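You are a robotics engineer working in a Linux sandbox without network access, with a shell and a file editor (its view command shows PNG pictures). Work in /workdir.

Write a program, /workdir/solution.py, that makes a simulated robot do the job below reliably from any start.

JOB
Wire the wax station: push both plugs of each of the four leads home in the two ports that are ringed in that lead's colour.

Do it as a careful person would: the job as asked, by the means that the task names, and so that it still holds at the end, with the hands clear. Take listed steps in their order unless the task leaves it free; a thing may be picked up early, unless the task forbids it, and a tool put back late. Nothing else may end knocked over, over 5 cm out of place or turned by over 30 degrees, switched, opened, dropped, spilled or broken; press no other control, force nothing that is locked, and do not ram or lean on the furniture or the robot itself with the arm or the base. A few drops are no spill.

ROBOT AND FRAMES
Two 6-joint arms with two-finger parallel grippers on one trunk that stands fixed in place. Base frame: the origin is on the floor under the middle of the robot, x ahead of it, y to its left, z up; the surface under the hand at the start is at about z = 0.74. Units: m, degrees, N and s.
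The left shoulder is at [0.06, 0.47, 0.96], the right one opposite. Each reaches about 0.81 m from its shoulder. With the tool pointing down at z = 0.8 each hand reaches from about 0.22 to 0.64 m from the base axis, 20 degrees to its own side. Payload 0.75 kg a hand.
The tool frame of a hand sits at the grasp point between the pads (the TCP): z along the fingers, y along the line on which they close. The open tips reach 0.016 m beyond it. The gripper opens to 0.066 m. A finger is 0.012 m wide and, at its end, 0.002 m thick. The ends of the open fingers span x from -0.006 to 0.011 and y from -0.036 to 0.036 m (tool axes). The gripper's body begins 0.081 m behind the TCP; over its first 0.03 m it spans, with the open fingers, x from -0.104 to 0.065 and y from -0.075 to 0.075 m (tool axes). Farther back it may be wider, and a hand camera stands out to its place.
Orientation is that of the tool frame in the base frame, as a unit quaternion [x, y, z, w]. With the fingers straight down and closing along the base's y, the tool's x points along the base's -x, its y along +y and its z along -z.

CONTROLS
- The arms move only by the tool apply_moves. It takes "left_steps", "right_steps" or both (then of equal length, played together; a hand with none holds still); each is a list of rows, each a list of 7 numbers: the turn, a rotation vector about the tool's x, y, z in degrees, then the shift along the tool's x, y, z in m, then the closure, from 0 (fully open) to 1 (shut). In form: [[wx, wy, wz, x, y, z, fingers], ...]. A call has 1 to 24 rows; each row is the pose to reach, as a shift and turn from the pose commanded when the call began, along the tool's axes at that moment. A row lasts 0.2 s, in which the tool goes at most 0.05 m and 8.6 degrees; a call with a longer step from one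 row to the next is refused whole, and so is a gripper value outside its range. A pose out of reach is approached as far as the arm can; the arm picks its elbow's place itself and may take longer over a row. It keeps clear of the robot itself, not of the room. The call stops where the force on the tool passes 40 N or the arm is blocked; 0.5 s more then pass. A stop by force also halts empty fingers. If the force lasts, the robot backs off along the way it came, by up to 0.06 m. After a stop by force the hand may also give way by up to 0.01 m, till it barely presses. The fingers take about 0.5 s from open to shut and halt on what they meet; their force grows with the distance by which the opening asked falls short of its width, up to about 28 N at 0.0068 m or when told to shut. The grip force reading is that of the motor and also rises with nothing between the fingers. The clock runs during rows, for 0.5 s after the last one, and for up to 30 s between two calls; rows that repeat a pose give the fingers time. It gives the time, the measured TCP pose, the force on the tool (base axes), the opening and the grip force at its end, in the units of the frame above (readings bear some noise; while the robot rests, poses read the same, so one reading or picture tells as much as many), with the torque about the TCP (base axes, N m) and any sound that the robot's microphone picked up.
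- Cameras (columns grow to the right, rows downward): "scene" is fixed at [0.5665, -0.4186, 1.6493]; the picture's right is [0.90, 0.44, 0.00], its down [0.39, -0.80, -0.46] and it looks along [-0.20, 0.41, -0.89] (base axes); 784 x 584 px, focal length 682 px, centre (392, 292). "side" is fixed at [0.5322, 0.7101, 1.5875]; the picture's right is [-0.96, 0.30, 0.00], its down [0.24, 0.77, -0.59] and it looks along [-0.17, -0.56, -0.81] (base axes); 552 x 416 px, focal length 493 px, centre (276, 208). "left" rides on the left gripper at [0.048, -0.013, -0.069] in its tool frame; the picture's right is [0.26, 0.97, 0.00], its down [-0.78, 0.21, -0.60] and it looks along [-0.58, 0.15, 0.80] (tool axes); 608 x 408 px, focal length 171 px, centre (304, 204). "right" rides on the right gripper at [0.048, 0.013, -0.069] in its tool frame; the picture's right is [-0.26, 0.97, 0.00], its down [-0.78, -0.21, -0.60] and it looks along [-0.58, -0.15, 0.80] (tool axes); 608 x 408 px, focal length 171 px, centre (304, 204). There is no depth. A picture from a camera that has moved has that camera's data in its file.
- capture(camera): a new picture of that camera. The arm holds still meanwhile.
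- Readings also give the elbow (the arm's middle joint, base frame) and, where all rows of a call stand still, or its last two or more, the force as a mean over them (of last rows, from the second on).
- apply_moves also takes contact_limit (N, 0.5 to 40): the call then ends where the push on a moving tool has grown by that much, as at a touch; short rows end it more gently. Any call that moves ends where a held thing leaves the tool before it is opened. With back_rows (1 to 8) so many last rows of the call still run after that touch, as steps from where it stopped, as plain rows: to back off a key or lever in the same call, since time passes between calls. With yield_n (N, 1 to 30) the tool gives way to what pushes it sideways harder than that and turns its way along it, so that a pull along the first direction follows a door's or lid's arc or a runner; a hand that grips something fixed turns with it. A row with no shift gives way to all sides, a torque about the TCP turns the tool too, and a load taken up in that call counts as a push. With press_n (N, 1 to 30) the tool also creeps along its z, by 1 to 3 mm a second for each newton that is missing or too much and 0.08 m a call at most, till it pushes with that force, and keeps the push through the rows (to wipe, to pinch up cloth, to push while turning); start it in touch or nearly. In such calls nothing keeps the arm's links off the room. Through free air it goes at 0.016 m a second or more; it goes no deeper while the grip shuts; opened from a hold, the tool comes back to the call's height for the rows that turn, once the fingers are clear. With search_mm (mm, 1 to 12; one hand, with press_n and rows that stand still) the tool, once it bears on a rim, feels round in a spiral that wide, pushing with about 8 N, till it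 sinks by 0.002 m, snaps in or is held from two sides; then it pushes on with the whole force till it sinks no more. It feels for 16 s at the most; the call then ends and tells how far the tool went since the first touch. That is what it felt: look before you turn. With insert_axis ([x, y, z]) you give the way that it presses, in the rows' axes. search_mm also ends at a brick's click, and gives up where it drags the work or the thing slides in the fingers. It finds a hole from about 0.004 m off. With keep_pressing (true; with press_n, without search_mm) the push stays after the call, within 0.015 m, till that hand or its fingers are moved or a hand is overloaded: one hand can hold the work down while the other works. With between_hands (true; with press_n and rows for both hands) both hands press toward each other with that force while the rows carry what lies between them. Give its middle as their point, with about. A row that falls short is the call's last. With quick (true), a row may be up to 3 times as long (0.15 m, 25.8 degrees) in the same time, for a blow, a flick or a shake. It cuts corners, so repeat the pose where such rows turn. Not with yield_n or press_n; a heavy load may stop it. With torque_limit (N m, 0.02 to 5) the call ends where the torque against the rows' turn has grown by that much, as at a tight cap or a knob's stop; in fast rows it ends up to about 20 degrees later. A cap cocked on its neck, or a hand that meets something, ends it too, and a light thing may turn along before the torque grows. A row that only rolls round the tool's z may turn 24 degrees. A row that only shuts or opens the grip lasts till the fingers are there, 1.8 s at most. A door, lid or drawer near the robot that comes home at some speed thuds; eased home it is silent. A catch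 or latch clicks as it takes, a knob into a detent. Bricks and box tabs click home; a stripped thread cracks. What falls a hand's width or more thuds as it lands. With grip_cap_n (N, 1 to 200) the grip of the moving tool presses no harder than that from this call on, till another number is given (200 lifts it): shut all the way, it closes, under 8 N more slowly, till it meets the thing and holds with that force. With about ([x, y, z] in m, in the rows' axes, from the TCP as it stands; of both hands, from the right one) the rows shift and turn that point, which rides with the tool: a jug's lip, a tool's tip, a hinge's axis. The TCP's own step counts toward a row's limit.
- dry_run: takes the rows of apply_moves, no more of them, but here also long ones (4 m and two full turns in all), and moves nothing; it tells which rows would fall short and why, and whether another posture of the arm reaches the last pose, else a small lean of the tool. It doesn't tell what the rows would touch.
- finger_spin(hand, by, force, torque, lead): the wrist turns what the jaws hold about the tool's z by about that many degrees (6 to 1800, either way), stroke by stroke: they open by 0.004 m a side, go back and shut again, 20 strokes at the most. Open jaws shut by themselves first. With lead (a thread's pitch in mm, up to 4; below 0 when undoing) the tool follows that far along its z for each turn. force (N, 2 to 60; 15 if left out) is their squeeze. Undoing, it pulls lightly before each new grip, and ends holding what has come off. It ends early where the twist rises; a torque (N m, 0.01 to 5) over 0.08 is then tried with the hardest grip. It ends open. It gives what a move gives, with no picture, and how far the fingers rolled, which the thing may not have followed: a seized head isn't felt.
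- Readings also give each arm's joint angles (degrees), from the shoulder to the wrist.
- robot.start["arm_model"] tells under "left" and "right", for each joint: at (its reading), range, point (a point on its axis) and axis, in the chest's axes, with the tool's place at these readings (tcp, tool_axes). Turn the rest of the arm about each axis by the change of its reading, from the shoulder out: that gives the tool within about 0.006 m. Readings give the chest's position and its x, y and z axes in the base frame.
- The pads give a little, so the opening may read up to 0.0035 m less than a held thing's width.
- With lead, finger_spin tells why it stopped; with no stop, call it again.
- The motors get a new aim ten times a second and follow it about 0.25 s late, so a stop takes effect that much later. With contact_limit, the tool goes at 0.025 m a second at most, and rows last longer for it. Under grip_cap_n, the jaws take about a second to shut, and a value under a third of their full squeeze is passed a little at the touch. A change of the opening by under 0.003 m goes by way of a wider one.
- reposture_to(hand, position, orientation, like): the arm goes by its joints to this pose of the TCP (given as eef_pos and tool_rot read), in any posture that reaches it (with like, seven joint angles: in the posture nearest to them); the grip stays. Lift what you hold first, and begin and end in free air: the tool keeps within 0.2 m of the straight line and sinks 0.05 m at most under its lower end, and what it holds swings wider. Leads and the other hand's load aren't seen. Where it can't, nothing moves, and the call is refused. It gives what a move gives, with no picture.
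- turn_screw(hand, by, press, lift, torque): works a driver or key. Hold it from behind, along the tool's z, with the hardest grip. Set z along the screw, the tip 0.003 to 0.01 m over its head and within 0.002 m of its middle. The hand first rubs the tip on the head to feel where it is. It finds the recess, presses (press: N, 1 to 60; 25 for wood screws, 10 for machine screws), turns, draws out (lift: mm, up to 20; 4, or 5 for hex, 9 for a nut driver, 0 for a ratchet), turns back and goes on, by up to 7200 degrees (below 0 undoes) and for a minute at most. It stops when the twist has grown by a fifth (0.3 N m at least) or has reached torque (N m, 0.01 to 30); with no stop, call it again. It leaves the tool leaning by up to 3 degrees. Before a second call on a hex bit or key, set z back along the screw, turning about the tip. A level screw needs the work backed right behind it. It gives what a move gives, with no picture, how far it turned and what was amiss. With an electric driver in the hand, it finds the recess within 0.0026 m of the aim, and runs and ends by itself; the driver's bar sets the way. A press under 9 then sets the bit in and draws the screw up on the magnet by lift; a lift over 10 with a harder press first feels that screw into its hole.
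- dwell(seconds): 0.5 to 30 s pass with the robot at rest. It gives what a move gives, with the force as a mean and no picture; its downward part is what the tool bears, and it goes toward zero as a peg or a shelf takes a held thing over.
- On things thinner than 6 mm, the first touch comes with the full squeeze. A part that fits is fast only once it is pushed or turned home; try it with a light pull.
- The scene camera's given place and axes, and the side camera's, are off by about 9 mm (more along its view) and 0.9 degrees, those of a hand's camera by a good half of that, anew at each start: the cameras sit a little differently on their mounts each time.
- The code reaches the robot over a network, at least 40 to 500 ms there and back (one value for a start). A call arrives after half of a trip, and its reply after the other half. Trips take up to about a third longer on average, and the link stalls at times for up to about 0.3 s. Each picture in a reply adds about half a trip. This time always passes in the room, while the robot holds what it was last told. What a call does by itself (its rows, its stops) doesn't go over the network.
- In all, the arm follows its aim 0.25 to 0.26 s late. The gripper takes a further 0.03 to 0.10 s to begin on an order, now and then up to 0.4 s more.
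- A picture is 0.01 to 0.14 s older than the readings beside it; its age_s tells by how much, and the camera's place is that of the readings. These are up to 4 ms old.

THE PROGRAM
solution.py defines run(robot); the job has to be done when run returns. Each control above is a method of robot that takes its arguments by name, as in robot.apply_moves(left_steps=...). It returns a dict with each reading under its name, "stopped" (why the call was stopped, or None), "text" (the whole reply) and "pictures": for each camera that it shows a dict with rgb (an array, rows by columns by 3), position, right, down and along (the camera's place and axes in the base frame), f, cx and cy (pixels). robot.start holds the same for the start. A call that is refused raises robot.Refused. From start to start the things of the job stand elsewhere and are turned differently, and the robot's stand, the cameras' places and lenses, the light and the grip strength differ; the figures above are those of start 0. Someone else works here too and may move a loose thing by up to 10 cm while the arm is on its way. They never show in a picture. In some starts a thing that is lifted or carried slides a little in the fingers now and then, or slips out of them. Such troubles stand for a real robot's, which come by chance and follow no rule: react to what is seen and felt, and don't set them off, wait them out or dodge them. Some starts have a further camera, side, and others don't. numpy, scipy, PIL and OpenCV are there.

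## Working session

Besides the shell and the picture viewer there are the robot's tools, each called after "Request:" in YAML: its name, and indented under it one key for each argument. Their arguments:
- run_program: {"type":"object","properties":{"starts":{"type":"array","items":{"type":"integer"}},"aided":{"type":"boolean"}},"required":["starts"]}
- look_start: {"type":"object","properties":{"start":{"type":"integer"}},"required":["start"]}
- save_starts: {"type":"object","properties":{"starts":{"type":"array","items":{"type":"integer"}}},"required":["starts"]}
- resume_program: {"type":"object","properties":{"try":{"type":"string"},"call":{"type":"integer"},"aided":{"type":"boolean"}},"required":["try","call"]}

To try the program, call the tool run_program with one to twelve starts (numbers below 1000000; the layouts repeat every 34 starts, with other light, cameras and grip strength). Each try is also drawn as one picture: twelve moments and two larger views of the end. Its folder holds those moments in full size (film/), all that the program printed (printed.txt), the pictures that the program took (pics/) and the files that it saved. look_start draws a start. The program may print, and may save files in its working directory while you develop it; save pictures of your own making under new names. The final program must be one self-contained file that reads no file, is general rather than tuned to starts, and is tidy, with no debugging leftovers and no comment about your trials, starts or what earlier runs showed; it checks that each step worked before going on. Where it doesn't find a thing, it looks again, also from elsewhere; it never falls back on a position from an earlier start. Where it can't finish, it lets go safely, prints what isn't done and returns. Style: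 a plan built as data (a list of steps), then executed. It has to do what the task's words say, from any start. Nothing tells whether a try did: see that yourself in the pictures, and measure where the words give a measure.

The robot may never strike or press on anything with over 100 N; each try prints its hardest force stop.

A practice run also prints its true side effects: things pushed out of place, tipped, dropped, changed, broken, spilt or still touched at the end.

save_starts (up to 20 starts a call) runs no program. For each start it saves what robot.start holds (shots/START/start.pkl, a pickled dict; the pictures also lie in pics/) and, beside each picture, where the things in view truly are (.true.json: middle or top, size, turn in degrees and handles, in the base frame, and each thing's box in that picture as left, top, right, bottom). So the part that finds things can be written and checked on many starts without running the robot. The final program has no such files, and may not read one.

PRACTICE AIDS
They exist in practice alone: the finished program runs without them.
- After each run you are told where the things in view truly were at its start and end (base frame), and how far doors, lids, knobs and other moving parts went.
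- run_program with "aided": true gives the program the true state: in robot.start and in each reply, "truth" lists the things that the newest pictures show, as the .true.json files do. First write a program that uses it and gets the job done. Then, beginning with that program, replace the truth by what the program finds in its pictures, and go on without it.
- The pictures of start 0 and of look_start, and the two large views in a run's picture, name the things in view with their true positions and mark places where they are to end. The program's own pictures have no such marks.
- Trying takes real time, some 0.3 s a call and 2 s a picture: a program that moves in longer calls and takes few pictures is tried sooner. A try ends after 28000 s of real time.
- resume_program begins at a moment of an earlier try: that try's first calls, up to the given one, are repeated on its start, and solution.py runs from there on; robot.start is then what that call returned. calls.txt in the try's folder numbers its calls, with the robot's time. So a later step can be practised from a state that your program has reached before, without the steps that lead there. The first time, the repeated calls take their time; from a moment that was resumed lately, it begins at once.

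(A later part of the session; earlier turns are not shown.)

```bash
cd /workdir; cat src/30_vision.py
```

```text
# ---------------------------------------------------------------- seeing

def sample(image, pixels):
    return ndimage.map_coordinates(image, [pixels[..., 1], pixels[..., 0]], order=1, mode="nearest")


class View:
    """A hand camera's picture, with the joint angles at which it was taken."""

    def __init__(self, arm, picture):
        self.arm, self.gap = arm, arm.gap
        self.rgb = picture["rgb"].astype(np.float32) / 255
        self.focal, self.middle = picture["f"], np.array([picture["cx"], picture["cy"]]) - 0.5
        place, turn = camera_mount(arm.side)
        axes = np.c_[picture["right"], picture["down"], picture["along"]] @ turn.T
        self.joints = inverse(arm.side, np.array(picture["position"]) - axes @ place, axes)
        hue, saturation, value = cv2.split(cv2.cvtColor(self.rgb, cv2.COLOR_RGB2HSV))
        hue = (hue + 60) % 360 - 60
        vivid = (saturation > 0.42) & (saturation * value > 0.12)
        self.masks = {colour: vivid & (hue > low) & (hue < high) for colour, (low, high) in HUES.items()}
        self.locate()

    def locate(self):
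        self.position, self.axes = camera_pose(self.arm.side, self.joints, self.arm.errors)

    def signal(self, colour, gamma=2.2):
        return self.rgb ** gamma @ np.float32(TINTS[colour])

    def project(self, points):
        local = (points - self.position) @ self.axes
        return self.middle + self.focal * local[..., :2] / np.maximum(local[..., 2:], 1e-3)

    def clear(self, fingers=(1, -1), plugs=(), margin=2):
        """Mask of the part of the picture that these fingers and plugs do not hide."""
        position, axes = self.arm.pose(self.joints)
        mask = np.zeros(self.rgb.shape[:2], np.uint8)
        mask[1:-1, 1:-1] = 1
        solids = [position + finger_points(self.gap, side) @ axes.T for side in fingers]
        solids += [points for points in (plug.points(PLUG_WHOLE) for plug in plugs)
                   if ((points - self.position) @ self.axes[:, 2]).min() > 0.01]
        for points in solids:
            cv2.fillConvexPoly(mask, cv2.convexHull(np.int32(np.round(self.project(points)))), 0)
        return cv2.erode(mask, np.ones((2 * margin + 1,) * 2, np.uint8))

    def local_rays(self, pixels):
        flat = (pixels - self.middle) / self.focal
        return np.concatenate([flat, np.ones_like(flat[..., :1])], axis=-1)


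def ellipse_through(points):
    """Middle and the matrix that maps the unit circle onto the ellipse."""
    middle, size, angle = cv2.fitEllipse(np.float32(points))
    return np.array(middle), about(Z, angle * DEG)[:2, :2] * np.array(size) / 2


def circle(count):
    angles = np.arange(count) * 2 * np.pi / count
    return np.c_[np.cos(angles), np.sin(angles)]


def ring_edges(signal, contour):
    """Sub-pixel points on the inner and outer edge of a whole ring, or None if it is no ring."""
    middle, shape = ellipse_through(contour)
    if not 4 < min(norm(shape.T)) <= max(norm(shape.T)) < 65:
        return None
    spokes, scale = circle(24) @ shape.T, np.linspace(0.25, 1.4, 47)
    profile = sample(signal, middle + spokes[:, None] * scale[:, None])
    profile -= np.median(profile[:, (scale > 0.72) & (scale < 0.9)].max(axis=1)) / 2
    on, rows = profile > 0, np.arange(len(spokes))
    if on[:, 0].any() or on[:, -1].any() or not on.any(axis=1).all():
        return None
    first, last = on.argmax(axis=1), len(scale) - 1 - on[:, ::-1].argmax(axis=1)
    inner, outer = (scale[k] + (scale[k + step] - scale[k]) * profile[rows, k]
                    / (profile[rows, k] - profile[rows, k + step]) for k, step in ((first, -1), (last, 1)))
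    edges = middle + spokes * np.array([inner, outer])[..., None]
    middle, shape = ellipse_through(edges[1])
    rough = norm((edges[1] - middle) @ np.linalg.pinv(shape).T).std()
    ratio = inner / outer
    return edges[:, ::2] if rough < 0.025 and 0.4 < np.median(ratio) < 0.7 and ratio.std() < 0.07 else None


@dataclass(eq=False)
class Sighting:
    """A ring in one picture: rays to its inner and outer edge, in the camera's axes."""
    side: int
    joints: np.ndarray
    focal: float
    colour: str
    rays: np.ndarray

    def place(self, errors):
        """Where the ring is, going by its apparent size."""
        rim = unit(self.rays[1])
        distance = 2 * RING_RADII[1] / norm(rim - np.roll(rim, len(rim) // 2, axis=0)).max()
        position, axes = camera_pose(self.side, self.joints, errors)
        return position + distance * axes @ unit(rim.mean(axis=0))


def find_rings(view):
    for colour, mask in view.masks.items():
        signal = view.signal(colour)
        contours, tree = cv2.findContours(np.uint8(mask), cv2.RETR_CCOMP, cv2.CHAIN_APPROX_NONE)
        for k, contour in enumerate(contours):
            has_hole = tree[0, k, 2] >= 0 and tree[0, k, 3] < 0
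            edges = ring_edges(signal, contour) if has_hole and len(contour) >= 24 else None
            if edges is not None:
                yield Sighting(view.arm.side, view.joints, view.focal, colour, view.local_rays(edges))


@dataclass(eq=False)
class Port:
    """A port; its state is "empty", or its plug is "pushed" (still to be inspected), "loose" or "home"."""
    colour: str
    position: np.ndarray
    axis: np.ndarray = field(default_factory=X.copy)
    sightings: list = field(default_factory=list)
    state: str = "empty"

    @property
    def filled(self):
        return self.state != "empty"

    def plug(self, depth=0.0):
        """A plug in line with the port, its front at this depth behind the face."""
        return Plug(self.colour, self.position + (depth - PLUG_HALF) * self.axis, frame_along(self.axis))

    def gauge(self, plug):
        """How deep a plug's front is behind the face, and how far it is off the port's axis."""
        offset = plug.centre + PLUG_HALF * plug.axes[:, 0] - self.position
        return offset @ self.axis, norm(np.cross(offset, self.axis))


class Row:
    """The row of ports, and the calibration of the arms on their rings."""

    def __init__(self, arms):
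        self.arms, self.ports, self.strays = arms, [], []
        self.table, self.inward, self.blur = 0.74, X, 0.2

    def note(self, view):
        self.strays += find_rings(view)

    def discover(self):
        """Takes the two best attested places of each colour as its ports; tells if all are found."""
        ports = []
        for colour in HUES:
            places = np.array([s.place(self.arms[s.side].errors) for s in self.strays if s.colour == colour])
            places = places.reshape(-1, 3)
            places = places[abs(places[:, 2] - self.table - PORT_HEIGHT) < 0.05]
            for _ in range(2):
                near = norm(places[:, None] - places) < 0.05
                if near.sum(axis=1).max(initial=0) < 2:
                    return False
                ports.append(Port(colour, np.median(places[near[near.sum(axis=1).argmax()]], axis=0)))
                places = places[norm(places - ports[-1].position) > 0.08]
        self.ports = sorted(ports, key=lambda port: -port.position[1])
        return True

    def free(self, colour):
        return [port for port in self.ports if port.colour == colour and not port.filled]

    def calibrate(self, reach=0.02):
        """Fits the ports' places and the arms' errors to the edges of all rings seen."""
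        for sighting in list(self.strays):
            place = sighting.place(self.arms[sighting.side].errors)
            for port in self.ports:
                if port.colour == sighting.colour and not port.filled and norm(port.position - place) < reach:
                    port.sightings.append(sighting)
                    self.strays.remove(sighting)
                    break
        owner, seen = zip(*[(k, s) for k, port in enumerate(self.ports) for s in port.sightings])
        owner, count = np.array(owner), len(self.ports)
        sides, joints, focal, rays = (np.array([getattr(s, name) for s in seen])
                                      for name in ("side", "joints", "focal", "rays"))
        spread = np.r_[np.array([1, 1.5, 1.5, 3, 3, 3]) * DEG, [0.004] * 3, [0.5 * DEG] * 3]

        def unpack(x):
            return dict(zip(self.arms, x[:24].reshape(2, 12))), x[24:-1].reshape(count, 4), x[-1]

        def row_yaw(places):
            return -np.arctan(np.polyfit(places[:, 1], places[:, 0], 1)[0])

        def misfit(x):
            errors, places, blur = unpack(x)
            origin, world = np.zeros((len(seen), 3)), np.zeros_like(rays)
            for side in self.arms:
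                own = sides == side
                origin[own], axes = camera_pose(side, joints[own], errors[side])
                world[own] = rays[own] @ transposed(axes)[:, None]
            normal = about(Z, places[owner, 3])[:, None, None, :, 0]
            centre = (places[owner, :3] - origin)[:, None, None]
            facing = (world * normal).sum(axis=-1)
            depth = (centre * normal).sum(axis=-1) / facing
            hits = world * depth[..., None] - centre
            radial = unit(hits - hits.mean(axis=2, keepdims=True))
            scale = focal[:, None, None] / depth * facing / norm(np.cross(np.cross(normal, radial), world))
            pixels = ((hits * radial).sum(axis=-1) - RING_RADII[:, None]) * abs(scale) + np.array([[blur], [-blur]])
            return np.r_[(pixels / (1 + (pixels / 0.8) ** 2) ** 0.25).ravel(), x[:24] / np.tile(spread, 2),
                         np.diff(places[:, 2]) / 0.0004, (places[:, 3] - row_yaw(places)) / DEG, blur / 0.3]

        start = np.r_[np.ravel([arm.errors for arm in self.arms.values()]),
                      np.ravel([[*port.position, heading(port.axis)] for port in self.ports]), self.blur]
        errors, places, self.blur = unpack(least_squares(misfit, start, x_scale="jac", ftol=1e-5, max_nfev=25).x)
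        for side, arm in self.arms.items():
            arm.errors = errors[side]
        for port, place in zip(self.ports, places):
            port.position, port.axis = place[:3], about(Z, place[3])[:, 0]
        self.table, self.inward = places[:, 2].mean() - PORT_HEIGHT, about(Z, row_yaw(places))[:, 0]


def barrel(*sections):
    """Points on circles round the x axis, each given by its place on the axis and its radius."""
    return np.vstack([np.c_[np.full(32, place), radius * circle(32)] for place, radius in sections])


PLUG_BODY = barrel((-PLUG_HALF, PLUG_RADIUS), (PLUG_HALF, PLUG_RADIUS))
PLUG_BOOT = barrel((-PLUG_HALF, 0.0045), (-PLUG_HALF - BOOT_LENGTH, 0.003))
PLUG_WHOLE = np.vstack([PLUG_BODY, PLUG_BOOT, barrel((PLUG_HALF + PIN_LENGTH, 0.002))])


def outline(solid, pixels, count):
    """Evenly spaced points of a convex solid on its outline in a picture, with the outward normals."""
    corner = cv2.convexHull(np.float32(pixels), returnPoints=False)[:, 0]
    following = np.roll(corner, -1)
    sides = pixels[following] - pixels[corner]
    way = np.r_[0, np.cumsum(norm(sides))]
    edge, share = np.divmod(np.interp(np.arange(count) * way[-1] / count, way, np.arange(len(way))), 1)
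    edge = edge.astype(int)
    points = solid[corner[edge]] + share[:, None] * (solid[following[edge]] - solid[corner[edge]])
    return points, unit(sides[edge][:, ::-1] * [1, -1])


def depth_inside(corners, pixels):
    """How far pixels lie inside the convex hull of corners; negative outside."""
    hull = cv2.convexHull(np.float32(corners))
    return np.array([cv2.pointPolygonTest(hull, (float(u), float(v)), True) for u, v in pixels])


def trace(signal, pixels, normals, reach):
    """How far along each normal the signal falls most steeply, and by how much."""
    steps = np.arange(-reach - 2, reach + 2.1, 0.25)
    profile = sample(signal, pixels[:, None] + normals[:, None] * steps[:, None])
    fall = -ndimage.gaussian_filter1d(profile, 2.5, axis=1, order=1, mode="nearest") * 10
    beyond = np.roll(profile, -8, axis=1).clip(0)
    score = (fall - beyond) * (1 - 0.4 * (steps / reach) ** 2)
    peak = (fall >= np.roll(fall, 1, axis=1)) & (fall >= np.roll(fall, -1, axis=1)) & (abs(steps) <= reach)
    best = np.where(peak, score, -9).argmax(axis=1).clip(1, len(steps) - 2)
    rows = np.arange(len(pixels))
    before, top, after = (fall[rows, best + k] for k in (-1, 0, 1))
    offset = steps[best] + 0.125 * np.clip((after - before) / np.maximum(2 * top - before - after, 1e-6), -1, 1)
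    return offset, np.where(peak[rows, best], top - beyond[rows, best], 0)


def robust_step(x, slope, miss, trust, reach):
    """Gauss-Newton step on edge distances in pixels, for unknowns with a standard normal prior."""
    weight = trust / (1 + (miss / (0.3 * reach)) ** 2) ** 2
    return x + np.linalg.solve(slope * weight @ slope.T + np.eye(len(x)), slope * weight @ miss - x)


@dataclass(eq=False)
class Plug:
    """The middle of a plug's body, and its axes with x towards the pin."""
    colour: str
    centre: np.ndarray
    axes: np.ndarray
    fresh: bool = True

    def moved(self, position, axes):
        return Plug(self.colour, position + axes @ self.centre, axes @ self.axes)

    def seen_from(self, position, axes):
        return self.moved(-axes.T @ position, axes.T)

    def points(self, solid):
        return self.centre + solid @ self.axes.T


def fit_plug(view, guess, spread, clear, starts=((0, 0, 0, 0, 0),), reaches=(6, 4, 2.5, 2, 2)):
    """Fits a plug's outline to the clear part of a picture; gives it and the share of outline found.

    spread is the uncertainty of the guess: along its three axes, then in turn about its y and z.
    starts are the departures from the guess, in the same terms, from which the fit is tried.
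    """
    signal, spread = view.signal(guess.colour, gamma=1.4), np.array(spread)

    def place(x):
        return Plug(guess.colour, (x * spread)[:3], rot(np.r_[0, (x * spread)[3:]])).moved(guess.centre, guess.axes)

    def show(x, solid):
        return view.project(place(x).points(solid))

    def fit(x):
        for reach in reaches:
            body, boot = show(x, PLUG_BODY), show(x, PLUG_BOOT)
            (on_body, body_out), (on_boot, boot_out) = outline(PLUG_BODY, body, 64), outline(PLUG_BOOT, boot, 24)
            keep = np.r_[depth_inside(boot, show(x, on_body)) < -1.5,
                         (depth_inside(body, show(x, on_boot)) < -1.5) & (on_boot[:, 0] > PLUG_BOOT[-1, 0] + 0.001)]
            points, normals = np.r_[on_body, on_boot], np.r_[body_out, boot_out]
            keep &= sample(clear, show(x, points)) > 0
            if keep.sum() < 20:
                return -np.inf, 0.0, x
            points, normals = points[keep], normals[keep]
            offset, strength = trace(signal, show(x, points), normals, reach)
            edges, trust = show(x, points) + offset[:, None] * normals, np.clip(strength / 0.04 - 0.5, 0, 1)
            for _ in range(3):
                pixels = show(x, points)
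                miss = ((edges - pixels) * normals).sum(axis=1)
                slope = np.array([((show(x + 1e-3 * e, points) - pixels) * normals).sum(axis=1) for e in np.eye(5)])
                x = robust_step(x, slope * 1e3, miss, trust, reach)
        found = float(np.mean(trust * np.exp(-(miss / 1.2) ** 2)))
        return found - 0.004 * x @ x, found, x

    _, found, x = max((fit(np.array(start) / spread) for start in starts), key=lambda result: result[0])
    return place(x), found


def ring_offset(view, port, clear):
    """How far a port truly lies from its reckoned place, within its face, from the arcs in view."""
    across = frame_along(port.axis)[:, 1:].T
    spokes = np.r_[circle(48), circle(48)] @ across
    radii, outward = np.repeat(RING_RADII, 48)[:, None], np.repeat([-1e-4, 1e-4], 48)[:, None]
    points = port.position + radii * spokes
    pixels = view.project(points)
    tangent = view.project(points + 1e-4 * np.cross(port.axis, spokes)) - pixels
    normals = unit(tangent[:, ::-1] * [1, -1])
    normals *= np.sign(((view.project(points + outward * spokes) - pixels) * normals).sum(axis=1))[:, None]
    offset, strength = trace(view.signal(port.colour), pixels, normals, 4)
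    trust = np.clip(strength / 0.02 - 0.5, 0, 1) * (sample(clear, pixels) > 0)
    slope = np.array([((view.project(points + 0.001 * way) - pixels) * normals).sum(axis=1) for way in across])
    x = np.zeros(2)
    for reach in (8, 5, 3, 2, 2):
        x = robust_step(x, slope, offset - x @ slope, trust, reach)
    return 0.001 * x @ across
```

```bash
cd /workdir; cat src/40_table.py src/50_planning.py
```

```text
# ---------------------------------------------------------------- the table

def patch(along, across):
    """Points that fill a rectangle given in millimetres, on both sides of a plug's axis."""
    half = np.array(list(itertools.product(*(np.arange(a, b + 0.1, 1.5) for a, b in (along, across))))) / 1000
    return np.r_[half, half * [1, -1]]


# Where a plug lying along x shows its colour from above, and where it does not.
PLUG_PATTERN = [(patch((-12, 12), (1.5, 4.5)), 1.0), (patch((-25, -16), (0.75, 0.75)), 0.35),
                (patch((17, 23), (1.5, 4.5)), -0.35), (patch((-12, 12), (10.5, 12)), -0.5),
                (patch((-23, -18.5), (6.5, 8)), -0.2)]


class Table:
    """What lies on the table: a map of the leads' colours from above, and the loose plugs."""
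    CELL, CORNER, SHAPE = 0.0015, np.array([0.14, -0.81]), (380, 1080)

    def __init__(self, row):
        self.row, self.plugs = row, []
        self.cover = {colour: np.zeros(self.SHAPE, np.float32) for colour in HUES}

    def read(self, layer, places):
        return sample(layer, ((places[..., :2] - self.CORNER) / self.CELL)[..., ::-1])

    def blocks(self):
        """The devices, seated plugs and the robot's stand, as (origin, axes, low corner, high corner)."""
        ports = self.row.ports
        blocks = [(np.zeros(3), np.eye(3), (-0.3, -0.8, 0.7), (0.175, 0.8, 0.833))]
        blocks += [(shoulder(side), np.eye(3), (-width, -width, -0.2), (width, width, top))
                   for side in NAMES for width, top in ((0.118, -0.105), (0.07, 0.08))]
        if not ports:
            return blocks + [(np.zeros(3), np.eye(3), (0.46, -0.8, 0.7), (0.8, 0.8, 0.92))]
        for port in ports:
            place = port.position, frame_along(port.axis)
            blocks.append((*place, (0, -0.049, -0.1), (0.12, 0.049, 0.042)))
            if min(norm(port.position - end.position) for end in (ports[0], ports[-1])) < 0.08:
                blocks.append((*place, (0.014, -0.04, -0.1), (0.12, 0.04, 0.125)))
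            if port.filled:
                blocks.append((*place, (-0.05, -0.008, -0.012), (0, 0.008, 0.008)))
        return blocks

    def clearance(self, points):
        """Least distance of each set of points from all that stands fixed, the table aside."""
        least = np.inf
        for origin, axes, low, high in self.blocks():
            local = (points - origin) @ axes
            beyond = np.maximum(low - local, local - high)
            least = np.minimum(least, (norm(beyond.clip(0)) + beyond.max(axis=-1).clip(max=0)).min(axis=-1))
        return least

    def study(self, view):
        """Brings the map and the list of loose plugs up to date where the picture shows the table."""
        level = self.row.table + PLUG_RADIUS
        cells = self.CORNER + self.CELL * np.moveaxis(np.indices(self.SHAPE), 0, -1)
        near = norm(cells - view.position[:2]) < 1.1 * (view.position[2] - level)
        points = np.c_[cells[near], np.full(near.sum(), level)]
        clear = view.clear(plugs=[port.plug() for port in self.row.ports if port.filled])
        pixels = view.project(points)
        shown = (sample(clear, pixels) > 0) & (self.clearance(points[:, None]) > 0)
        seen = np.zeros(self.SHAPE, bool)
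        seen[near] = shown
        for colour, mask in view.masks.items():
            self.cover[colour][seen] = sample(np.float32(mask), pixels[shown])
        found = [plug for colour in HUES for plug in self.find_plugs(view, clear, colour, seen)]
        kept = [plug for plug in self.plugs
                if not sample(clear, view.project(plug.points(PLUG_WHOLE))).all()
                or not self.read(np.float32(near), plug.points(PLUG_WHOLE)).all()]
        self.plugs = []
        for plug in found + kept:
            same = [other for other in self.plugs if other.colour == plug.colour]
            apart = all(norm(other.centre - plug.centre) > (0.04 if plug in kept else 0.012) for other in same)
            if apart and len(same) < len(self.row.free(plug.colour)):
                self.plugs.append(plug)

    def find_plugs(self, view, clear, colour, seen):
        """Plugs of one colour in the part of the map just seen, the surest first."""
        own = self.cover[colour] * seen
        body = np.maximum(own, 0.7 * np.max(list(self.cover.values()), axis=0))
        thick = (cv2.blur(own, (7, 7)) > 0.72)
        labels, count = ndimage.label(thick)
        turns = about(Z, np.arange(36) * 10 * DEG)
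        nudges = np.array(list(itertools.product(np.arange(-9, 10, 1.5) / 1000, repeat=2)))
        found = []
        for cell in ndimage.center_of_mass(thick, labels, range(1, count + 1)):
            middles = self.CORNER + self.CELL * np.array(cell) + nudges
            score = sum(weight * self.read(body if weight > 0 else own,
                                           middles[:, None, None] + points @ transposed(turns[:, :2, :2])).mean(axis=-1)
                        for points, weight in PLUG_PATTERN)
            where, turn = np.unravel_index(score.argmax(), score.shape)
            if score.max() > 0.85:
                guess = Plug(colour, np.r_[middles[where], self.row.table + PLUG_RADIUS], turns[turn])
                plug, share = fit_plug(view, guess, (0.003, 0.003, 0.002, 0.06, 0.12), clear, reaches=(3, 2, 2))
                if share > 0.4:
                    found.append((share + score.max(), plug))
        return [plug for _, plug in sorted(found, key=lambda pair: -pair[0])]

    def crowding(self, plug, points, own_from=0.0):
        """Share of these points, in a plug's own axes, on which leads lie; its own only so far out."""
        turn = frame_along(plug.axes[..., 0])[..., :2, :2]
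        places = plug.centre[..., None, :2] + points @ transposed(turn)
        layers = [self.read(layer, places) * ((abs(points[:, 1]) >= own_from) | (colour != plug.colour))
                  for colour, layer in self.cover.items()]
        return np.max(layers, axis=0).mean(axis=-1)


# ---------------------------------------------------------------- choosing grips, postures and routes

HOVER, STAND_OFF, ARRIVAL = 0.032, 0.02, 0.03
LEAD_LENGTH, SLACK_SPAN, TOW = 0.49, 0.42, 0.14
DETOUR = 1.5


@dataclass(eq=False)
class Grip:
    """A way of taking a plug: how it then lies in the tool frame, and how the hand comes down on it."""
    hold: Plug
    roll: float
    gap: float
    press: float
    footprint: np.ndarray
    firm: bool
    cost: float


def make_grip(firm, tilt, roll, along, gap, floor=0.0):
    """Grip with the fingertips at floor over the table; given in degrees and millimetres.

    A negative tilt turns the hand round. Only a grip that leans well forward is firm enough to seat a plug.
    """
    axes = attitude(np.pi * (tilt < 0), abs(tilt) * DEG)
    position = along / 1000 * X - axes @ [0.001, 0, 0.0125]
    fingers = np.vstack([finger_points(2 * PLUG_RADIUS, side) for side in (1, -1)])
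    lowest = ((position + fingers @ axes.T) @ about(X, roll * DEG)[2]).min()
    position[2] += (floor / 1000 - PLUG_RADIUS - lowest) / np.cos(roll * DEG)
    middle = along - 0.12 * tilt
    cost = abs(roll) / 30 + abs(along) / 20 + (24 - gap) / 15 + floor / 10
    cost += (30 - tilt) / 25 if firm else DETOUR + 0.1 * (tilt < 0)
    return Grip(Plug("", np.zeros(3), np.eye(3)).seen_from(position, axes), roll * DEG, gap / 1000,
                0.0 if floor else 0.0025, patch((middle - 7.5, middle + 7.5), (0.75, 8 if floor else gap / 2 + 3.5)),
                firm, cost)


GRIPS = sorted((make_grip(*choice) for choice in itertools.chain(
    itertools.product([True], (30, 22), (0, 8, -8, 15, -15), (0, 3, -3), (24, 19)),
    itertools.product([False], (5, -5, 25, -25), (0, 12, -12, 24, -24), (0, 8, -8, -19), [19]),
    itertools.product([False], (5, -5), [0], (0, 8, -8), [19], [4.5]))), key=lambda grip: grip.cost)
BEST_GRIP = GRIPS[0]


@dataclass(eq=False)
class Move:
    """Which arm takes a plug, and how. With a roll it seats the plug; without, it lays it down handier.

    On the way it tows the tail, if one is given: the lead's other plug, which cannot be taken where it is.
    """
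    cost: float
    plug: Plug
    port: Port
    arm: Arm
    grip: Grip
    roll: float = None
    tail: Plug = None


def tool_pose(plug, hold, roll=0.0, height=0.0):
    """Pose of the tool that holds a level plug in its place, rolled about it and raised off it."""
    turn = frame_along(plug.axes[..., 0]) @ about(X, roll)
    axes = turn @ hold.axes.T
    return plug.centre + height * turn[..., 2] - axes @ hold.centre, axes


def strain(arm, *poses):
    """Cost of taking up these poses: nothing at ease, 1 at the ends of the joints' ranges."""
    margin = np.min([joint_margin(arm.solve(*pose)) for pose in poses], axis=0)
    return np.where(margin > 0, (1 - margin / (16 * DEG)).clip(0), np.inf)


def posed(points, position, axes):
    return position[..., None, :] + points @ transposed(axes)


def squeeze(table, gap, *poses, ample=0.008):
    """Cost of the hand's nearness to fixed things in these poses."""
    room = np.min([table.clearance(posed(hand_points(gap), *pose)) for pose in poses], axis=0)
    return np.where(room > 0, (1 - room / ample).clip(0), np.inf)


def seating(table, arm, port, hold, rolls=np.arange(-40, 41, 5) * DEG):
    """Cost and roll of the best way for an arm to seat a plug that it holds so."""
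    poses = [tool_pose(port.plug(depth), hold, rolls, height) for depth, height in ((0, 0), (-ARRIVAL, 0), (0, HOVER))]
    costs = strain(arm, *poses) + squeeze(table, OPEN_GAP, *poses, ample=0.005) + 0.5 * (rolls / (40 * DEG)) ** 2
    return costs.min(), rolls[costs.argmin()]


def boxed_in(table, plug):
    """Whether a plug lies too near fixed things for a firm grip."""
    return squeeze(table, OPEN_GAP, tool_pose(plug, BEST_GRIP.hold, np.array([-15, 0, 15]) * DEG)).min() > 0.6


def best_move(table, plug, port, tries):
    """The cheapest way to get a plug into its port or on its way there; what was tried before costs more."""
    seats, best = {}, Move(np.inf, plug, port, None, None)
    for grip in GRIPS:
        if grip.cost >= best.cost:
            break
        poses = [tool_pose(plug, grip.hold, grip.roll, height) for height in (0, HOVER)]
        crowd = table.crowding(plug, grip.footprint, own_from=0.0095)
        base = grip.cost + 0.7 * tries[port, grip] + min(25 * crowd, 1.5) + 5 * crowd
        if base < best.cost:
            base += 1.5 * squeeze(table, grip.gap, *poses)
        for arm in table.row.arms.values() if base < best.cost else ():
            cost, roll = base + strain(arm, *poses), None
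            options = [(cost + DETOUR * grip.firm + 0.8 * tries[port, "lay"], None)]
            if grip.firm and cost < best.cost:
                key = arm, grip.hold.axes.tobytes()
                seats[key] = seats.get(key) or seating(table, arm, port, grip.hold)
                options.append((cost + seats[key][0] + 0.8 * tries[port, "seat"], seats[key][1]))
            cost, roll = min(options, key=lambda option: option[0])
            if cost < best.cost:
                best = Move(cost, plug, port, arm, grip, roll)
    return best


def best_spot(table, move):
    """A free place to lay the held plug, from which it can be taken firmly and seated."""
    row, hold = table.row, move.arm.hold
    now = hold.moved(*move.arm.pose())
    grid = np.array(list(itertools.product(np.arange(0.26, move.port.position[0] - 0.07, 0.02),
                                           np.arange(-0.5, 0.51, 0.02), np.arange(-90, 91, 30) * DEG)))
    spots = Plug(move.port.colour, np.c_[grid[:, :2], np.full(len(grid), row.table + PLUG_RADIUS)],
                 about(Z, grid[:, 2]))
    laying, taking = ([tool_pose(spots, held, 0.0, height) for height in (0, HOVER)] for held in (hold, BEST_GRIP.hold))
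    costs = strain(move.arm, *laying) + 3 * norm(spots.centre - now.centre) + 0.5 * norm(spots.axes[..., 0] - now.axes[:, 0])
    costs += np.min([seating(table, arm, move.port, BEST_GRIP.hold)[0] + strain(arm, *taking)
                     for arm in row.arms.values()], axis=0)
    costs += 20 * table.crowding(spots, patch((-30, 33), (0.75, 22))[::5])
    anchors = [port.plug().centre for port in row.ports if port.colour == spots.colour and port.filled]
    anchors += [plug.centre for plug in table.plugs if plug.colour == spots.colour]
    for anchor in anchors:
        costs += 15 * (norm(spots.centre - anchor) + 0.1 * norm(unit(spots.centre - anchor) - spots.axes[..., 0])
                       - SLACK_SPAN).clip(0)
    for k in np.argsort(costs)[:np.isfinite(costs).sum()]:
        poses = [(positions[k], axes[k]) for positions, axes in laying + taking]
        if squeeze(table, OPEN_GAP, *poses, ample=0.012) == 0:
            return Plug(spots.colour, spots.centre[k], spots.axes[k])
    raise Setback("there is no free place to lay the plug")


def towing_pose(table, arm, tail):
    """Where to take the held plug, so that its lead draws the plug at its tail out into the open."""
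    now = arm.hold.moved(*arm.pose())
    grid = np.array(list(itertools.product(np.arange(0.26, 0.45, 0.03), np.arange(-0.6, 0.61, 0.02),
                                           table.row.table + np.arange(0.07, 0.3, 0.05), np.arange(-90, 91, 45) * DEG)))
    pull = grid[:, :3] - tail.centre
    towed = tail.centre + unit(pull * [1, 1, 0]) * (norm(pull) - LEAD_LENGTH).clip(0)[:, None]
    positions, axes = tool_pose(Plug(tail.colour, grid[:, :3], about(Z, grid[:, 3])), arm.hold)
    middle = table.row.ports[0].position[0] - 0.15
    costs = (strain(arm, (positions, axes)) + 30 * abs(norm(pull) - LEAD_LENGTH - TOW) + 20 * abs(towed[:, 0] - middle)
             + 4 * grid[:, 2] + 2 * norm(grid[:, :3] - now.centre) + 0.3 * abs(grid[:, 3] - heading(now.axes[:, 0])))
    return positions[costs.argmin()], axes[costs.argmin()]


def viewpoint(table, arm, target, distance):
    """Cost and pose of the best way for a hand's camera to look down on the target, past the fingers."""
    tilt, roll, farther = np.array(list(itertools.product(np.arange(-15, 36, 10) * DEG, np.arange(-40, 41, 10) * DEG,
                                                          (0, 0.05, 0.1)))).T
    axes, ray = attitude(0.0, tilt, roll), about(Y, -8 * DEG)[:, 2]
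    positions = target - apply(axes, camera_mount(arm.side)[0] + (distance + farther[:, None]) * ray)
    costs = (strain(arm, (positions, axes)) + squeeze(table, OPEN_GAP, (positions, axes), ample=0.03) * 3
             + 5 * (1 + (axes @ ray)[:, 2]) + 4 * farther)
    return costs.min(), positions[costs.argmin()], axes[costs.argmin()]


def route(table, arm, goal, gap):
    """A joint path to the goal that arches over the leads and keeps the hand off all fixed things."""
    points = hand_points(gap) if arm.hold is None else np.r_[hand_points(gap), arm.hold.points(PLUG_WHOLE[::4])]
    phase = np.linspace(0, np.pi, 33)[:, None]
    share, arch = (1 - np.cos(phase)) / 2, np.sin(phase)
    swing = arm.joints + share * (goal - arm.joints)
    curve, axes = arm.pose(swing)
    line = curve[0] + share * (curve[-1] - curve[0])
    best, best_slack = None, -0.008
    for (up, back), base, solved in itertools.product(
            ((0, 0), (0.02, 0), (0.04, 0), (0.06, 0.03), (0.1, 0), (0.1, 0.06), (0.16, 0.1)), (line, curve), (6, 3)):
        path = np.c_[arm.solve(base + arch * (up * Z - back * table.row.inward), axes)[:, :solved], swing[:, solved:]]
        margins = joint_margin(path)
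        if margins.min() < min(margins[0], margins[-1], 0) - 3 * DEG or abs(np.diff(path, axis=0)).max() > 25 * DEG:
            continue
        positions, turns = arm.pose(path)
        hands = posed(points, positions, turns)
        room = np.array([table.clearance(hands), hands[..., 2].min(axis=-1) - table.row.table - 0.045])
        needed = np.minimum(*(room[:, [end]] + 0.35 * norm(positions - positions[end]) for end in (0, -1)))
        slack = (room - needed.clip(max=0.015)).min()
        if slack > -0.002:
            return path
        if slack > best_slack:
            best, best_slack = path, slack
    if best is None:
        raise Setback(f"the {arm.name} arm has no clear way")
    return best
```

```bash
cd /workdir; cat src/60_job.py; cat dev/hook.py dev/mk.sh
```

```text
# ---------------------------------------------------------------- the job

# Poses of the left hand from which the rings are sighted, mirrored for the right: x, y, z, yaw, tilt.
PARK = (0.32, 0.45, 1.02, 0, 0)
SURVEYS = [
    [(0.44, 0.40, 0.97, 0, 25), (0.36, 0.22, 0.92, 0, 40), (0.36, 0.13, 0.83, 90, 40), (0.36, 0.05, 0.92, 90, 5),
     (0.44, -0.03, 0.97, 0, 40), (0.36, 0.05, 0.87, -90, 5), (0.43, 0.13, 0.92, 0, 25), PARK],
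    [(0.40, y, 0.90, 10, 22) for y in (0.48, 0.36, 0.24, 0.12, 0.02)] + [PARK],
    [(0.38, y, 0.87, -40, 20) for y in (0.55, 0.42, 0.30, 0.18, 0.06)] + [PARK]]
# Places (x, y) looked at in search of plugs, and the camera's distance from them.
SEARCHES = [([(0.30, 0.42), (0.44, 0.42), (0.44, 0.14), (0.30, 0.14)], 0.26),
            ([(0.36, 0.58), (0.24, 0.30), (0.48, 0.30), (0.38, 0.20), (0.48, 0.06), (0.24, 0.06)], 0.19)]
# Shifts across the port (left, up) at which the pin is offered to it, and the forces of a push.
NUDGES = np.array([(0, 0), (0, 0.0015), (0, -0.0015), (0.0015, 0), (-0.0015, 0)])
FORCES = (4, 8, 12, 16, 20, 24, 28)
HOME_DEPTH = -0.003
HOPELESS = 5.0
MOST_TRIES, MOST_TOWS, MOST_PLANS = 8, 3, 150


def departures(*sizes):
    """Starts for fit_plug: the guess itself, and both ways by each size in its own direction."""
    return np.r_[np.zeros((1, 5)), [way * row for row in np.diag(sizes) if row.any() for way in (1, -1)]]


class Job:
    """Builds plans, as lists of (step, arguments...), from what is known so far, and carries them out."""

    def __init__(self, robot):
        self.robot = robot
        self.arms = {side: Arm(robot, side) for side in NAMES}
        self.row = Row(self.arms)
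        self.table = Table(self.row)
        self.views, self.tries, self.busy = [], Counter(), 1

    # ---- plans

    def next_plan(self):
        """The next list of steps; empty once all is done, or nothing more can be."""
        ports = self.row.ports
        if not ports:
            return self.plan_survey()
        move = min(self.moves(), key=lambda move: move.cost, default=None)
        if move is not None:
            return self.plan_move(move) if move.plug.fresh else [(self.review, move.plug)]
        return self.plan_search() or [(self.inspect, port) for port in ports[::self.busy] if port.state == "pushed"]

    def plan_survey(self):
        self.tries["survey"] += 1
        if self.tries["survey"] > len(SURVEYS):
            return []
        poses = SURVEYS[self.tries["survey"] - 1]
        sightings = [(self.sight, arm, pose) for arm in self.arms.values() for pose in poses]
        return sightings + [(self.calibrate,)] + self.search_steps(*SEARCHES[0])

    def plan_search(self):
        if not self.missing() or self.tries["search"] >= 2 * len(SEARCHES):
            return []
        self.tries["search"] += 1
        return self.search_steps(*SEARCHES[(self.tries["search"] - 1) % len(SEARCHES)])

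    def search_steps(self, places, distance):
        return [(self.search, x, side * y, distance) for side in (self.busy, -self.busy) for x, y in places]

    def plan_move(self, move):
        plan = [(self.begin, move), (self.hover, move), (self.grasp, move),
                (self.draw_out if move.port.filled else self.lift, move)]
        if move.tail is not None:
            plan += [(self.tow, move)]
        if move.roll is None:
            return plan + [(self.lay_down, move), (self.let_go, move.arm)]
        return plan + [(self.seat, move), (self.let_go, move.arm), (self.inspect, move.port, move)]

    def moves(self):
        """The best move for each plug that needs one; cheaper for those that should not wait."""
        for colour in HUES:
            plugs = sorted((plug for plug in self.table.plugs if plug.colour == colour), key=lambda p: -p.centre[1])
            ports = self.row.free(colour)
            if len(plugs) == 1:
                ports.sort(key=lambda port: norm(port.position - plugs[0].centre - 0.25 * plugs[0].axes[:, 0]))
            moves = [best_move(self.table, plug, port, self.tries) for plug, port in zip(plugs, ports)]
            stuck = [move.plug for move in moves if self.tries[colour, "tow"] < MOST_TOWS
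                     and (boxed_in(self.table, move.plug) or move.cost > HOPELESS)]
            for move in moves:
                other = next((plug for plug in plugs if plug is not move.plug), None)
                move.cost += (0.4 * (not move.plug.fresh) + 0.2 * (move.arm is not self.arms[self.busy])
                              - 0.8 * (len(ports) == 1)
                              + 8 * self.table.crowding(move.plug, patch((6, 27), (0.75, 6)), own_from=0.01))
                if other in stuck:
                    move.tail, move.cost = other, move.cost - 3
                elif other is not None:
                    move.cost += 8 * max(norm(move.port.position - other.centre) - SLACK_SPAN, 0)
                if (move.port.position - move.plug.centre) @ move.port.axis < 0.09 and move.plug not in stuck:
                    move.cost -= 2
            for port in self.row.ports:
                if port.colour == colour and (port.state == "loose" or port.filled and stuck):
                    moves.append(replace(self.port_move(port), tail=stuck[0] if stuck else None, cost=HOPELESS))
            yield from (move for move in moves if np.isfinite(move.cost) and self.tries[move.port] < MOST_TRIES)

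    def port_move(self, port):
        """The best way to take hold of the plug in a port."""
        (cost, roll), arm = min(((seating(self.table, arm, port, BEST_GRIP.hold), arm) for arm in self.arms.values()),
                                key=lambda pair: pair[0][0])
        return Move(cost, port.plug(), port, arm, replace(BEST_GRIP, roll=roll, press=0.0), roll)

    def missing(self):
        return any(sum(plug.colour == port.colour for plug in self.table.plugs) < len(self.row.free(port.colour))
                   for port in self.row.ports if not port.filled and self.tries[port] < MOST_TRIES)

    def execute(self, plan):
        """Runs the steps in turn; after a setback it frees the hands and leaves the rest."""
        for step, *arguments in plan:
            try:
                step(*arguments)
            except (Setback, self.robot.Refused) as reason:
                print(f"Step '{step.__name__}' failed: {reason}.")
                if step != self.sight and step != self.search:
                    return self.recover(arguments)

    def recover(self, arguments):
        for move in arguments:
            if isinstance(move, Move) and move.arm.closure > 0.9:
                if move.arm.hold is not None and move.arm.gap > 0.003:
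                    self.execute([(self.lay_down_anyhow, move.arm, move.port)])
                self.execute([(self.let_go, move.arm)])

    # ---- moving and looking

    def station(self, arm, pose):
        x, y, z, yaw, tilt = pose
        return np.array([x, arm.side * y, z]), attitude(arm.side * yaw * DEG, tilt * DEG)

    def travel(self, arm, position, axes, gap=None):
        goal = arm.solve(position, axes)
        if not np.isfinite(goal).all():
            raise Setback(f"out of the {arm.name} arm's reach")
        arm.follow(route(self.table, arm, goal, max(arm.gap, gap or 0))[1:], gap)

    def park(self, arm):
        position, axes = self.station(arm, PARK)
        if norm(arm.pose()[0] - position) > 0.05:
            self.travel(arm, position, axes)

    def go(self, arm, position, axes, gap=None):
        """Takes a hand to a pose, with the other one out of its way."""
        self.park(self.arms[-arm.side])
        self.busy = arm.side
        self.travel(arm, position, axes, gap)

    def look(self, arm):
        view = arm.look()
        self.row.note(view)
        return view

    def sight(self, arm, pose):
        self.go(arm, *self.station(arm, pose), gap=0.0)
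        self.views.append(self.look(arm))

    def calibrate(self):
        if not self.row.discover():
            raise Setback("not all rings are in sight")
        self.row.calibrate(reach=0.06)
        self.row.calibrate()
        for view in self.views:
            view.locate()
            self.table.study(view)

    def look_down(self, target, distance):
        options = [(*viewpoint(self.table, arm, target, distance), arm) for arm in self.arms.values()]
        cost, position, axes, arm = min(options, key=lambda option: option[0] + 0.5 * (option[3].side != self.busy))
        if not np.isfinite(cost):
            raise Setback("no hand can look there")
        self.go(arm, position, axes, gap=OPEN_GAP)
        self.table.study(self.look(arm))

    def search(self, x, y, distance):
        if self.missing():
            self.look_down(np.array([x, y, self.row.table]), distance)

    def review(self, plug):
        """Sees afresh how a plug lies, and what lies round it."""
        self.table.plugs.remove(plug)
        self.look_down(plug.centre, 0.19)

    # ---- handling a plug

    def begin(self, move):
        """Counts the try, and marks all that it may disturb to be seen again."""
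        port, kind = move.port, "lay" if move.roll is None else "seat"
        print(f"{port.colour.capitalize()} plug, {move.arm.name} hand: {kind} it.")
        self.tries.update([port, (port, kind), (port, move.grip)])
        self.tries["search"] = 0
        for plug in self.table.plugs:
            plug.fresh = False
        for other in self.row.ports:
            other.state = "pushed" if other.state == "home" else other.state
        self.row.calibrate()

    def hover(self, move):
        """Stops just over the plug and sees exactly how it lies."""
        arm, grip = move.arm, move.grip
        self.go(arm, *tool_pose(move.plug, grip.hold, grip.roll, HOVER), gap=grip.gap)
        view = self.look(arm)
        plug, share = fit_plug(view, move.plug, (0.004, 0.004, 0.0015, 0.06, 0.12), view.clear(),
                               departures(0.006, 0.005, 0, 0, 0))
        if share < 0.45 or norm(plug.centre - move.plug.centre) > 0.012:
            raise Setback("the plug is not where it was")
        self.table.plugs = [other for other in self.table.plugs if other is not move.plug]
        move.plug = plug

    def grasp(self, move):
        arm, grip = move.arm, move.grip
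        above, on = (tool_pose(move.plug, grip.hold, grip.roll, height) for height in (0.015, -grip.press))
        down = unit(on[0] - above[0])
        arm.settle(*above, down, within=0.0012)
        arm.advance(*on, down, rows=3)
        arm.grip(0.0)
        if not (0.0095 < arm.gap < 0.0135 if move.roll is not None else arm.gap > 0.003):
            self.table.plugs.append(replace(move.plug, fresh=False))
            raise Setback("the fingers did not close on the plug alone")
        arm.hold = replace(grip.hold, colour=move.plug.colour)

    def lift(self, move):
        """Draws the plug back from under whatever lies on its nose, and up."""
        back = -0.012 * move.plug.axes[:, 0]
        tight = squeeze(self.table, move.arm.gap, (move.arm.pose()[0] + back + HOVER / 2 * Z, move.arm.pose()[1]))
        move.arm.rise(HOVER, 0.0 if tight else back)
        if move.arm.gap < 0.003:
            raise Setback("the plug slipped out")

    def tow(self, move):
        self.tries[move.port.colour, "tow"] += 1
        self.go(move.arm, *towing_pose(self.table, move.arm, move.tail))
        move.tail.centre = move.tail.centre + TOW * unit((move.arm.pose()[0] - move.tail.centre) * [1, 1, 0])

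    def lay_down(self, move):
        arm, spot = move.arm, best_spot(self.table, move)
        self.go(arm, *tool_pose(spot, arm.hold, 0.0, HOVER))
        arm.advance(*tool_pose(spot, arm.hold), -Z, rows=4)
        self.table.plugs.append(replace(spot, fresh=False))

    def lay_down_anyhow(self, arm, port):
        self.lay_down(Move(0.0, None, port, arm, None))

    def let_go(self, arm):
        arm.hold = None
        arm.relax()
        arm.grip(OPEN_GAP)
        arm.rise(HOVER)

    def find_held(self, move, view):
        """Sees how the plug really lies between the fingers."""
        arm = move.arm
        guess = replace(move.grip.hold, colour=move.port.colour).moved(*arm.pose())
        plug, share = fit_plug(view, guess, (0.003, 0.0005, 0.0012, 0.1, 0.03), view.clear(fingers=(-arm.side,)),
                               departures(0.005, 0, 0.003, 10 * DEG, 0))
        if share < 0.4:
            raise Setback("the plug does not lie well in the fingers")
        arm.hold = plug.seen_from(*arm.pose())
        return plug

    def find_port(self, port, view, plug):
        """The port as this picture shows it, beside the plug."""
        return replace(port, position=port.position + ring_offset(view, port, view.clear(plugs=[plug])))

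    def seat(self, move):
        """Lines the pin up with the port by sight and pushes it home; after a miss it tries a little aside."""
        arm = move.arm
        for nudge in NUDGES:
            self.go(arm, *tool_pose(move.port.plug(-ARRIVAL), arm.hold, move.roll))
            view = self.look(arm)
            port = self.find_port(move.port, view, self.find_held(move, view))
            port.position = port.position + frame_along(port.axis)[:, 1:] @ nudge
            if squeeze(self.table, arm.gap, tool_pose(move.port.plug(), arm.hold, move.roll)) > 1:
                raise Setback("the plug has slid too far back in the fingers")
            arm.settle(*tool_pose(port.plug(-STAND_OFF), arm.hold, move.roll), port.axis, within=0.0008)
            try:
                if self.push(move, port):
                    move.port.state = "pushed"
                    return
            except Setback as reason:
                print(f"The push failed: {reason}.")
            self.draw_out(move)
        raise Setback("the plug does not go in")

    def push(self, move, port):
        """Feeds the plug in till it meets resistance, then presses harder till it snaps. Tells if it is home."""
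        arm = move.arm

        def feed(depth, force=0.0):
            heard = arm.advance(*tool_pose(port.plug(depth), arm.hold, move.roll), port.axis, force)
            return "snap" in heard, *port.gauge(arm.hold.moved(*arm.pose()))

        for goal in (-0.014, -0.011, -0.008, -0.005):
            _, depth, _ = feed(goal)
            if depth < goal - 0.002:
                break
        for force in FORCES:
            snapped, depth, astray = feed(depth, force)
            if snapped:
                feed(depth, force + 3)
                return True
            if astray > 0.004 or depth > 0.004:
                break
        view = arm.look()
        plug = self.find_held(move, view)
        depth, astray = self.find_port(move.port, view, plug).gauge(plug)
        return depth > HOME_DEPTH and astray < 0.003

    def draw_out(self, move):
        """Draws the pin straight out of the port, or off the face."""
        arm, port = move.arm, move.port
        for force in (0, 0, 6, 12, 18, 18, 18, 18):
            plug = arm.hold.moved(*arm.pose())
            if port.gauge(plug)[0] < -PIN_LENGTH or arm.gap < 0.003:
                port.state = "empty"
                return
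            arm.advance(arm.pose()[0] - 0.007 * port.axis, arm.pose()[1], -port.axis, force)
        arm.hold, port.state = None, "pushed"
        raise Setback("the plug sticks in the port")

    def inspect(self, port, just_left=None):
        """Sees from above whether a port's plug is home."""
        move = just_left or self.port_move(port)
        if not just_left:
            self.go(move.arm, *tool_pose(move.plug, move.grip.hold, move.roll, HOVER), gap=OPEN_GAP)
        view = move.arm.look()
        seen = self.find_port(port, view, port.plug())
        plug, share = fit_plug(view, seen.plug(-0.001), (0.004, 0.0005, 0.0004, 0.03, 0.03), view.clear(),
                               departures(0.005, 0, 0, 0, 0))
        port.state = "empty" if share < 0.35 else "home" if seen.gauge(plug)[0] > HOME_DEPTH else "loose"
        if port.state != "home":
            raise Setback(f"a {port.colour} port is {port.state}")

    def report(self):
        undone = [port for port in self.row.ports if port.state != "home"]
        if not self.row.ports:
            print("Not done: the ports were not found, so no lead is wired.")
        elif not undone:
            print("Done: all eight plugs are home.")
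        for port in undone:
            print(f"Not done: no plug is seen home in the {port.colour} port at y = {port.position[1]:.2f} m.")


def run(robot):
    job = Job(robot)
    for _ in range(MOST_PLANS):
        plan = job.next_plan()
        if not plan:
            break
        job.execute(plan)
    for arm in job.arms.values():
        job.execute([(job.park, arm)])
    job.report()


# ================================================================ development only
import builtins, pickle, time, traceback, io, zlib, glob
np.set_printoptions(precision=1, suppress=True, linewidth=200)
DEV = dict(log=[], pics=0, t=0.0, snaps={}, fits=[], views={})
RESUME = None
def dbg(*a):
    with open('dbg.txt', 'a') as f: builtins.print(f"[{len(DEV['log'])} t={DEV['t']:.0f} p={DEV['pics']}]", *a, file=f)
def print(*a): builtins.print(*a); dbg('**', *a)
class Recorder:
    def __init__(s, robot): s._r = robot; s.start = robot.start; s.Refused = robot.Refused; DEV['robot'] = s
    def __getattr__(s, name):
        def call(**kw):
            r = getattr(s._r, name)(**kw); e = dict(r); e['pictures'] = {}
            for c, p in r['pictures'].items():
                DEV['pics'] += 1; e['pictures'][c] = dict(p, rgb=cv2.imencode('.png', p['rgb'], [cv2.IMWRITE_PNG_COMPRESSION, 1])[1])
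            DEV['t'] = r.get('t', DEV['t']); DEV['log'].append((name, kw, e))
            if name == 'apply_moves': DEV['last'] = r
            if r['stopped']: dbg('STOP', r['stopped'])
            if r.get('heard'): dbg('HEARD', r['heard'])
            x = [l for l in r['text'].split('\n') if l and not l.startswith(('left', 'right', 'chest', 't:', 'heard', 'stop'))]
            if x and name == 'apply_moves': dbg('TEXT', x)
            return r
        return call
class _P(pickle.Pickler):
    def persistent_id(s, o):
        if isinstance(o, type) and o in (Job, Arm, Row, Table, Plug, Port, Sighting, Grip, Move, View): return ('cls', o.__name__)
        if isinstance(o, Recorder): return ('robot', 0)
        if isinstance(o, Grip) and o in GRIPS: return ('grip', GRIPS.index(o))
class _U(pickle.Unpickler):
    def persistent_load(s, p): return globals()[p[1]] if p[0] == 'cls' else DEV.get('robot') if p[0] == 'robot' else GRIPS[p[1] % len(GRIPS)]
def thaw(b): return _U(io.BytesIO(zlib.decompress(b))).load()
def wrap(owner, name, after=None, before=None):
    f = globals()[name] if owner is None else getattr(owner, name)
    def g(*a, **k):
        if before: before(*a, **k)
        r = f(*a, **k)
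        if after: after(r, *a, **k)
        return r
    g.__name__ = name
    globals().__setitem__(name, g) if owner is None else setattr(owner, name, g)
mm = lambda v: np.asarray(v) * 1000
def desc(p): return f"{p.colour[0]}{np.round(mm(p.centre)).astype(int).tolist()}{heading(p.axes[:, 0]) / DEG:.0f}{'' if p.fresh else '?'}"
def _snap(job):
    if RESUME and not DEV.get('resumed'):
        DEV['resumed'] = True; old = thaw(pickle.load(open(glob.glob(f'/workdir/runs/{RESUME[0]}*')[0] + '/log.pkl', 'rb'))['snaps'][RESUME[1]]); job.__dict__.update(old.__dict__)
    v, job.views = job.views, []; b = io.BytesIO(); _P(b).dump(job); job.views = v; DEV['snaps'][len(DEV['log'])] = zlib.compress(b.getvalue(), 1); DEV['job'] = job
wrap(Job, 'next_plan', lambda r, job: dbg('PLAN', *dict.fromkeys(s[0].__name__ for s in r), '|', *map(desc, job.table.plugs)), _snap)
wrap(Job, 'begin', None, lambda job, m: dbg(f"MOVE cost {m.cost:.2f}", desc(m.plug), f"port y {m.port.position[1]:.3f} hold", mm(m.grip.hold.centre), f"tilt {np.arcsin(m.grip.hold.axes[2, 0]) / DEG:.0f} roll {m.grip.roll / DEG:.0f} gap {m.grip.gap} seat", m.roll if m.roll is None else round(m.roll / DEG), 'tail', m.tail and desc(m.tail), 'crowd %.2f' % job.table.crowding(m.plug, m.grip.footprint, 0.0095)))
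def _cal(r, job):
    for p in job.row.ports: dbg(p.colour, mm(p.position), '%.1f' % (heading(p.axis) / DEG), len(p.sightings))
    for a in job.arms.values(): dbg(a.errors[:6] / DEG, mm(a.errors[6:9]), a.errors[9:] / DEG)
wrap(Job, 'calibrate', _cal)
wrap(Arm, 'look', lambda v, arm: DEV['views'].__setitem__(DEV['pics'], (arm.side, arm.errors.copy())))
def _fit(r, view, guess, spread, clear, starts=(0,), **k):
    DEV['fits'].append(dict(pic=DEV['pics'], colour=guess.colour, guess=(guess.centre, guess.axes), fit=(r[0].centre, r[0].axes), share=r[1], multi=len(starts) > 1))
    if len(starts) > 1: d = r[0].seen_from(guess.centre, guess.axes); dbg('  fit', mm(d.centre), f"pitch {np.arcsin(d.axes[2, 0]) / DEG:.1f} yaw {heading(d.axes[:, 0]) / DEG:.1f} share {r[1]:.2f}")
wrap(None, 'fit_plug', _fit)
wrap(None, 'ring_offset', lambda r, *a: dbg('  ring', mm(r)))
wrap(Arm, 'settle', lambda r, arm, p, R, *a, **k: dbg('  settled', mm(arm.pose()[0] - p), 'sag', arm.sag / DEG, 'q', np.round(arm.joints / DEG)))
def _adv(r, arm, p, R, on, force=0, **k):
    port = min(DEV['job'].row.ports, key=lambda q: norm(q.position - p)); F = DEV['last'][arm.name + '_force']
    if arm.hold is not None and abs(on[2]) < 0.1: h = arm.hold.moved(*arm.pose()); dbg('  feed', force * np.sign(on[0]), mm(h.centre + PLUG_HALF * h.axes[:, 0] - port.position), 'F', F)
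    else: dbg('  down', mm(arm.pose()[0] - p), 'F', F)
wrap(Arm, 'advance', _adv)
wrap(Arm, 'grip', lambda r, arm, gap: dbg('  gap %.1f' % mm(arm.gap)) if gap == 0 else 0)
wrap(Job, 'go', lambda r, job, arm, p, R, **k: dbg('  went', arm.name, np.round(mm(p)), 'off', mm(arm.pose()[0] - p)))
_run = run
def run(robot):
    t0 = time.time()
    try: _run(Recorder(robot))
    except BaseException: dbg(traceback.format_exc()); raise
    finally:
        dbg('END real %.0f cpu %.0f' % (time.time() - t0, time.process_time()))
        pickle.dump(dict(start={k: v for k, v in robot.start.items()}, **{k: DEV[k] for k in ('log', 'snaps', 'fits', 'views')}), open('log.pkl', 'wb'))
#!/bin/bash
# mk.sh [extra files]: builds solution.py with the development hook
cd /workdir; cat src/*.py "$@" dev/hook.py > solution.py; python3 -c "import solution"
```

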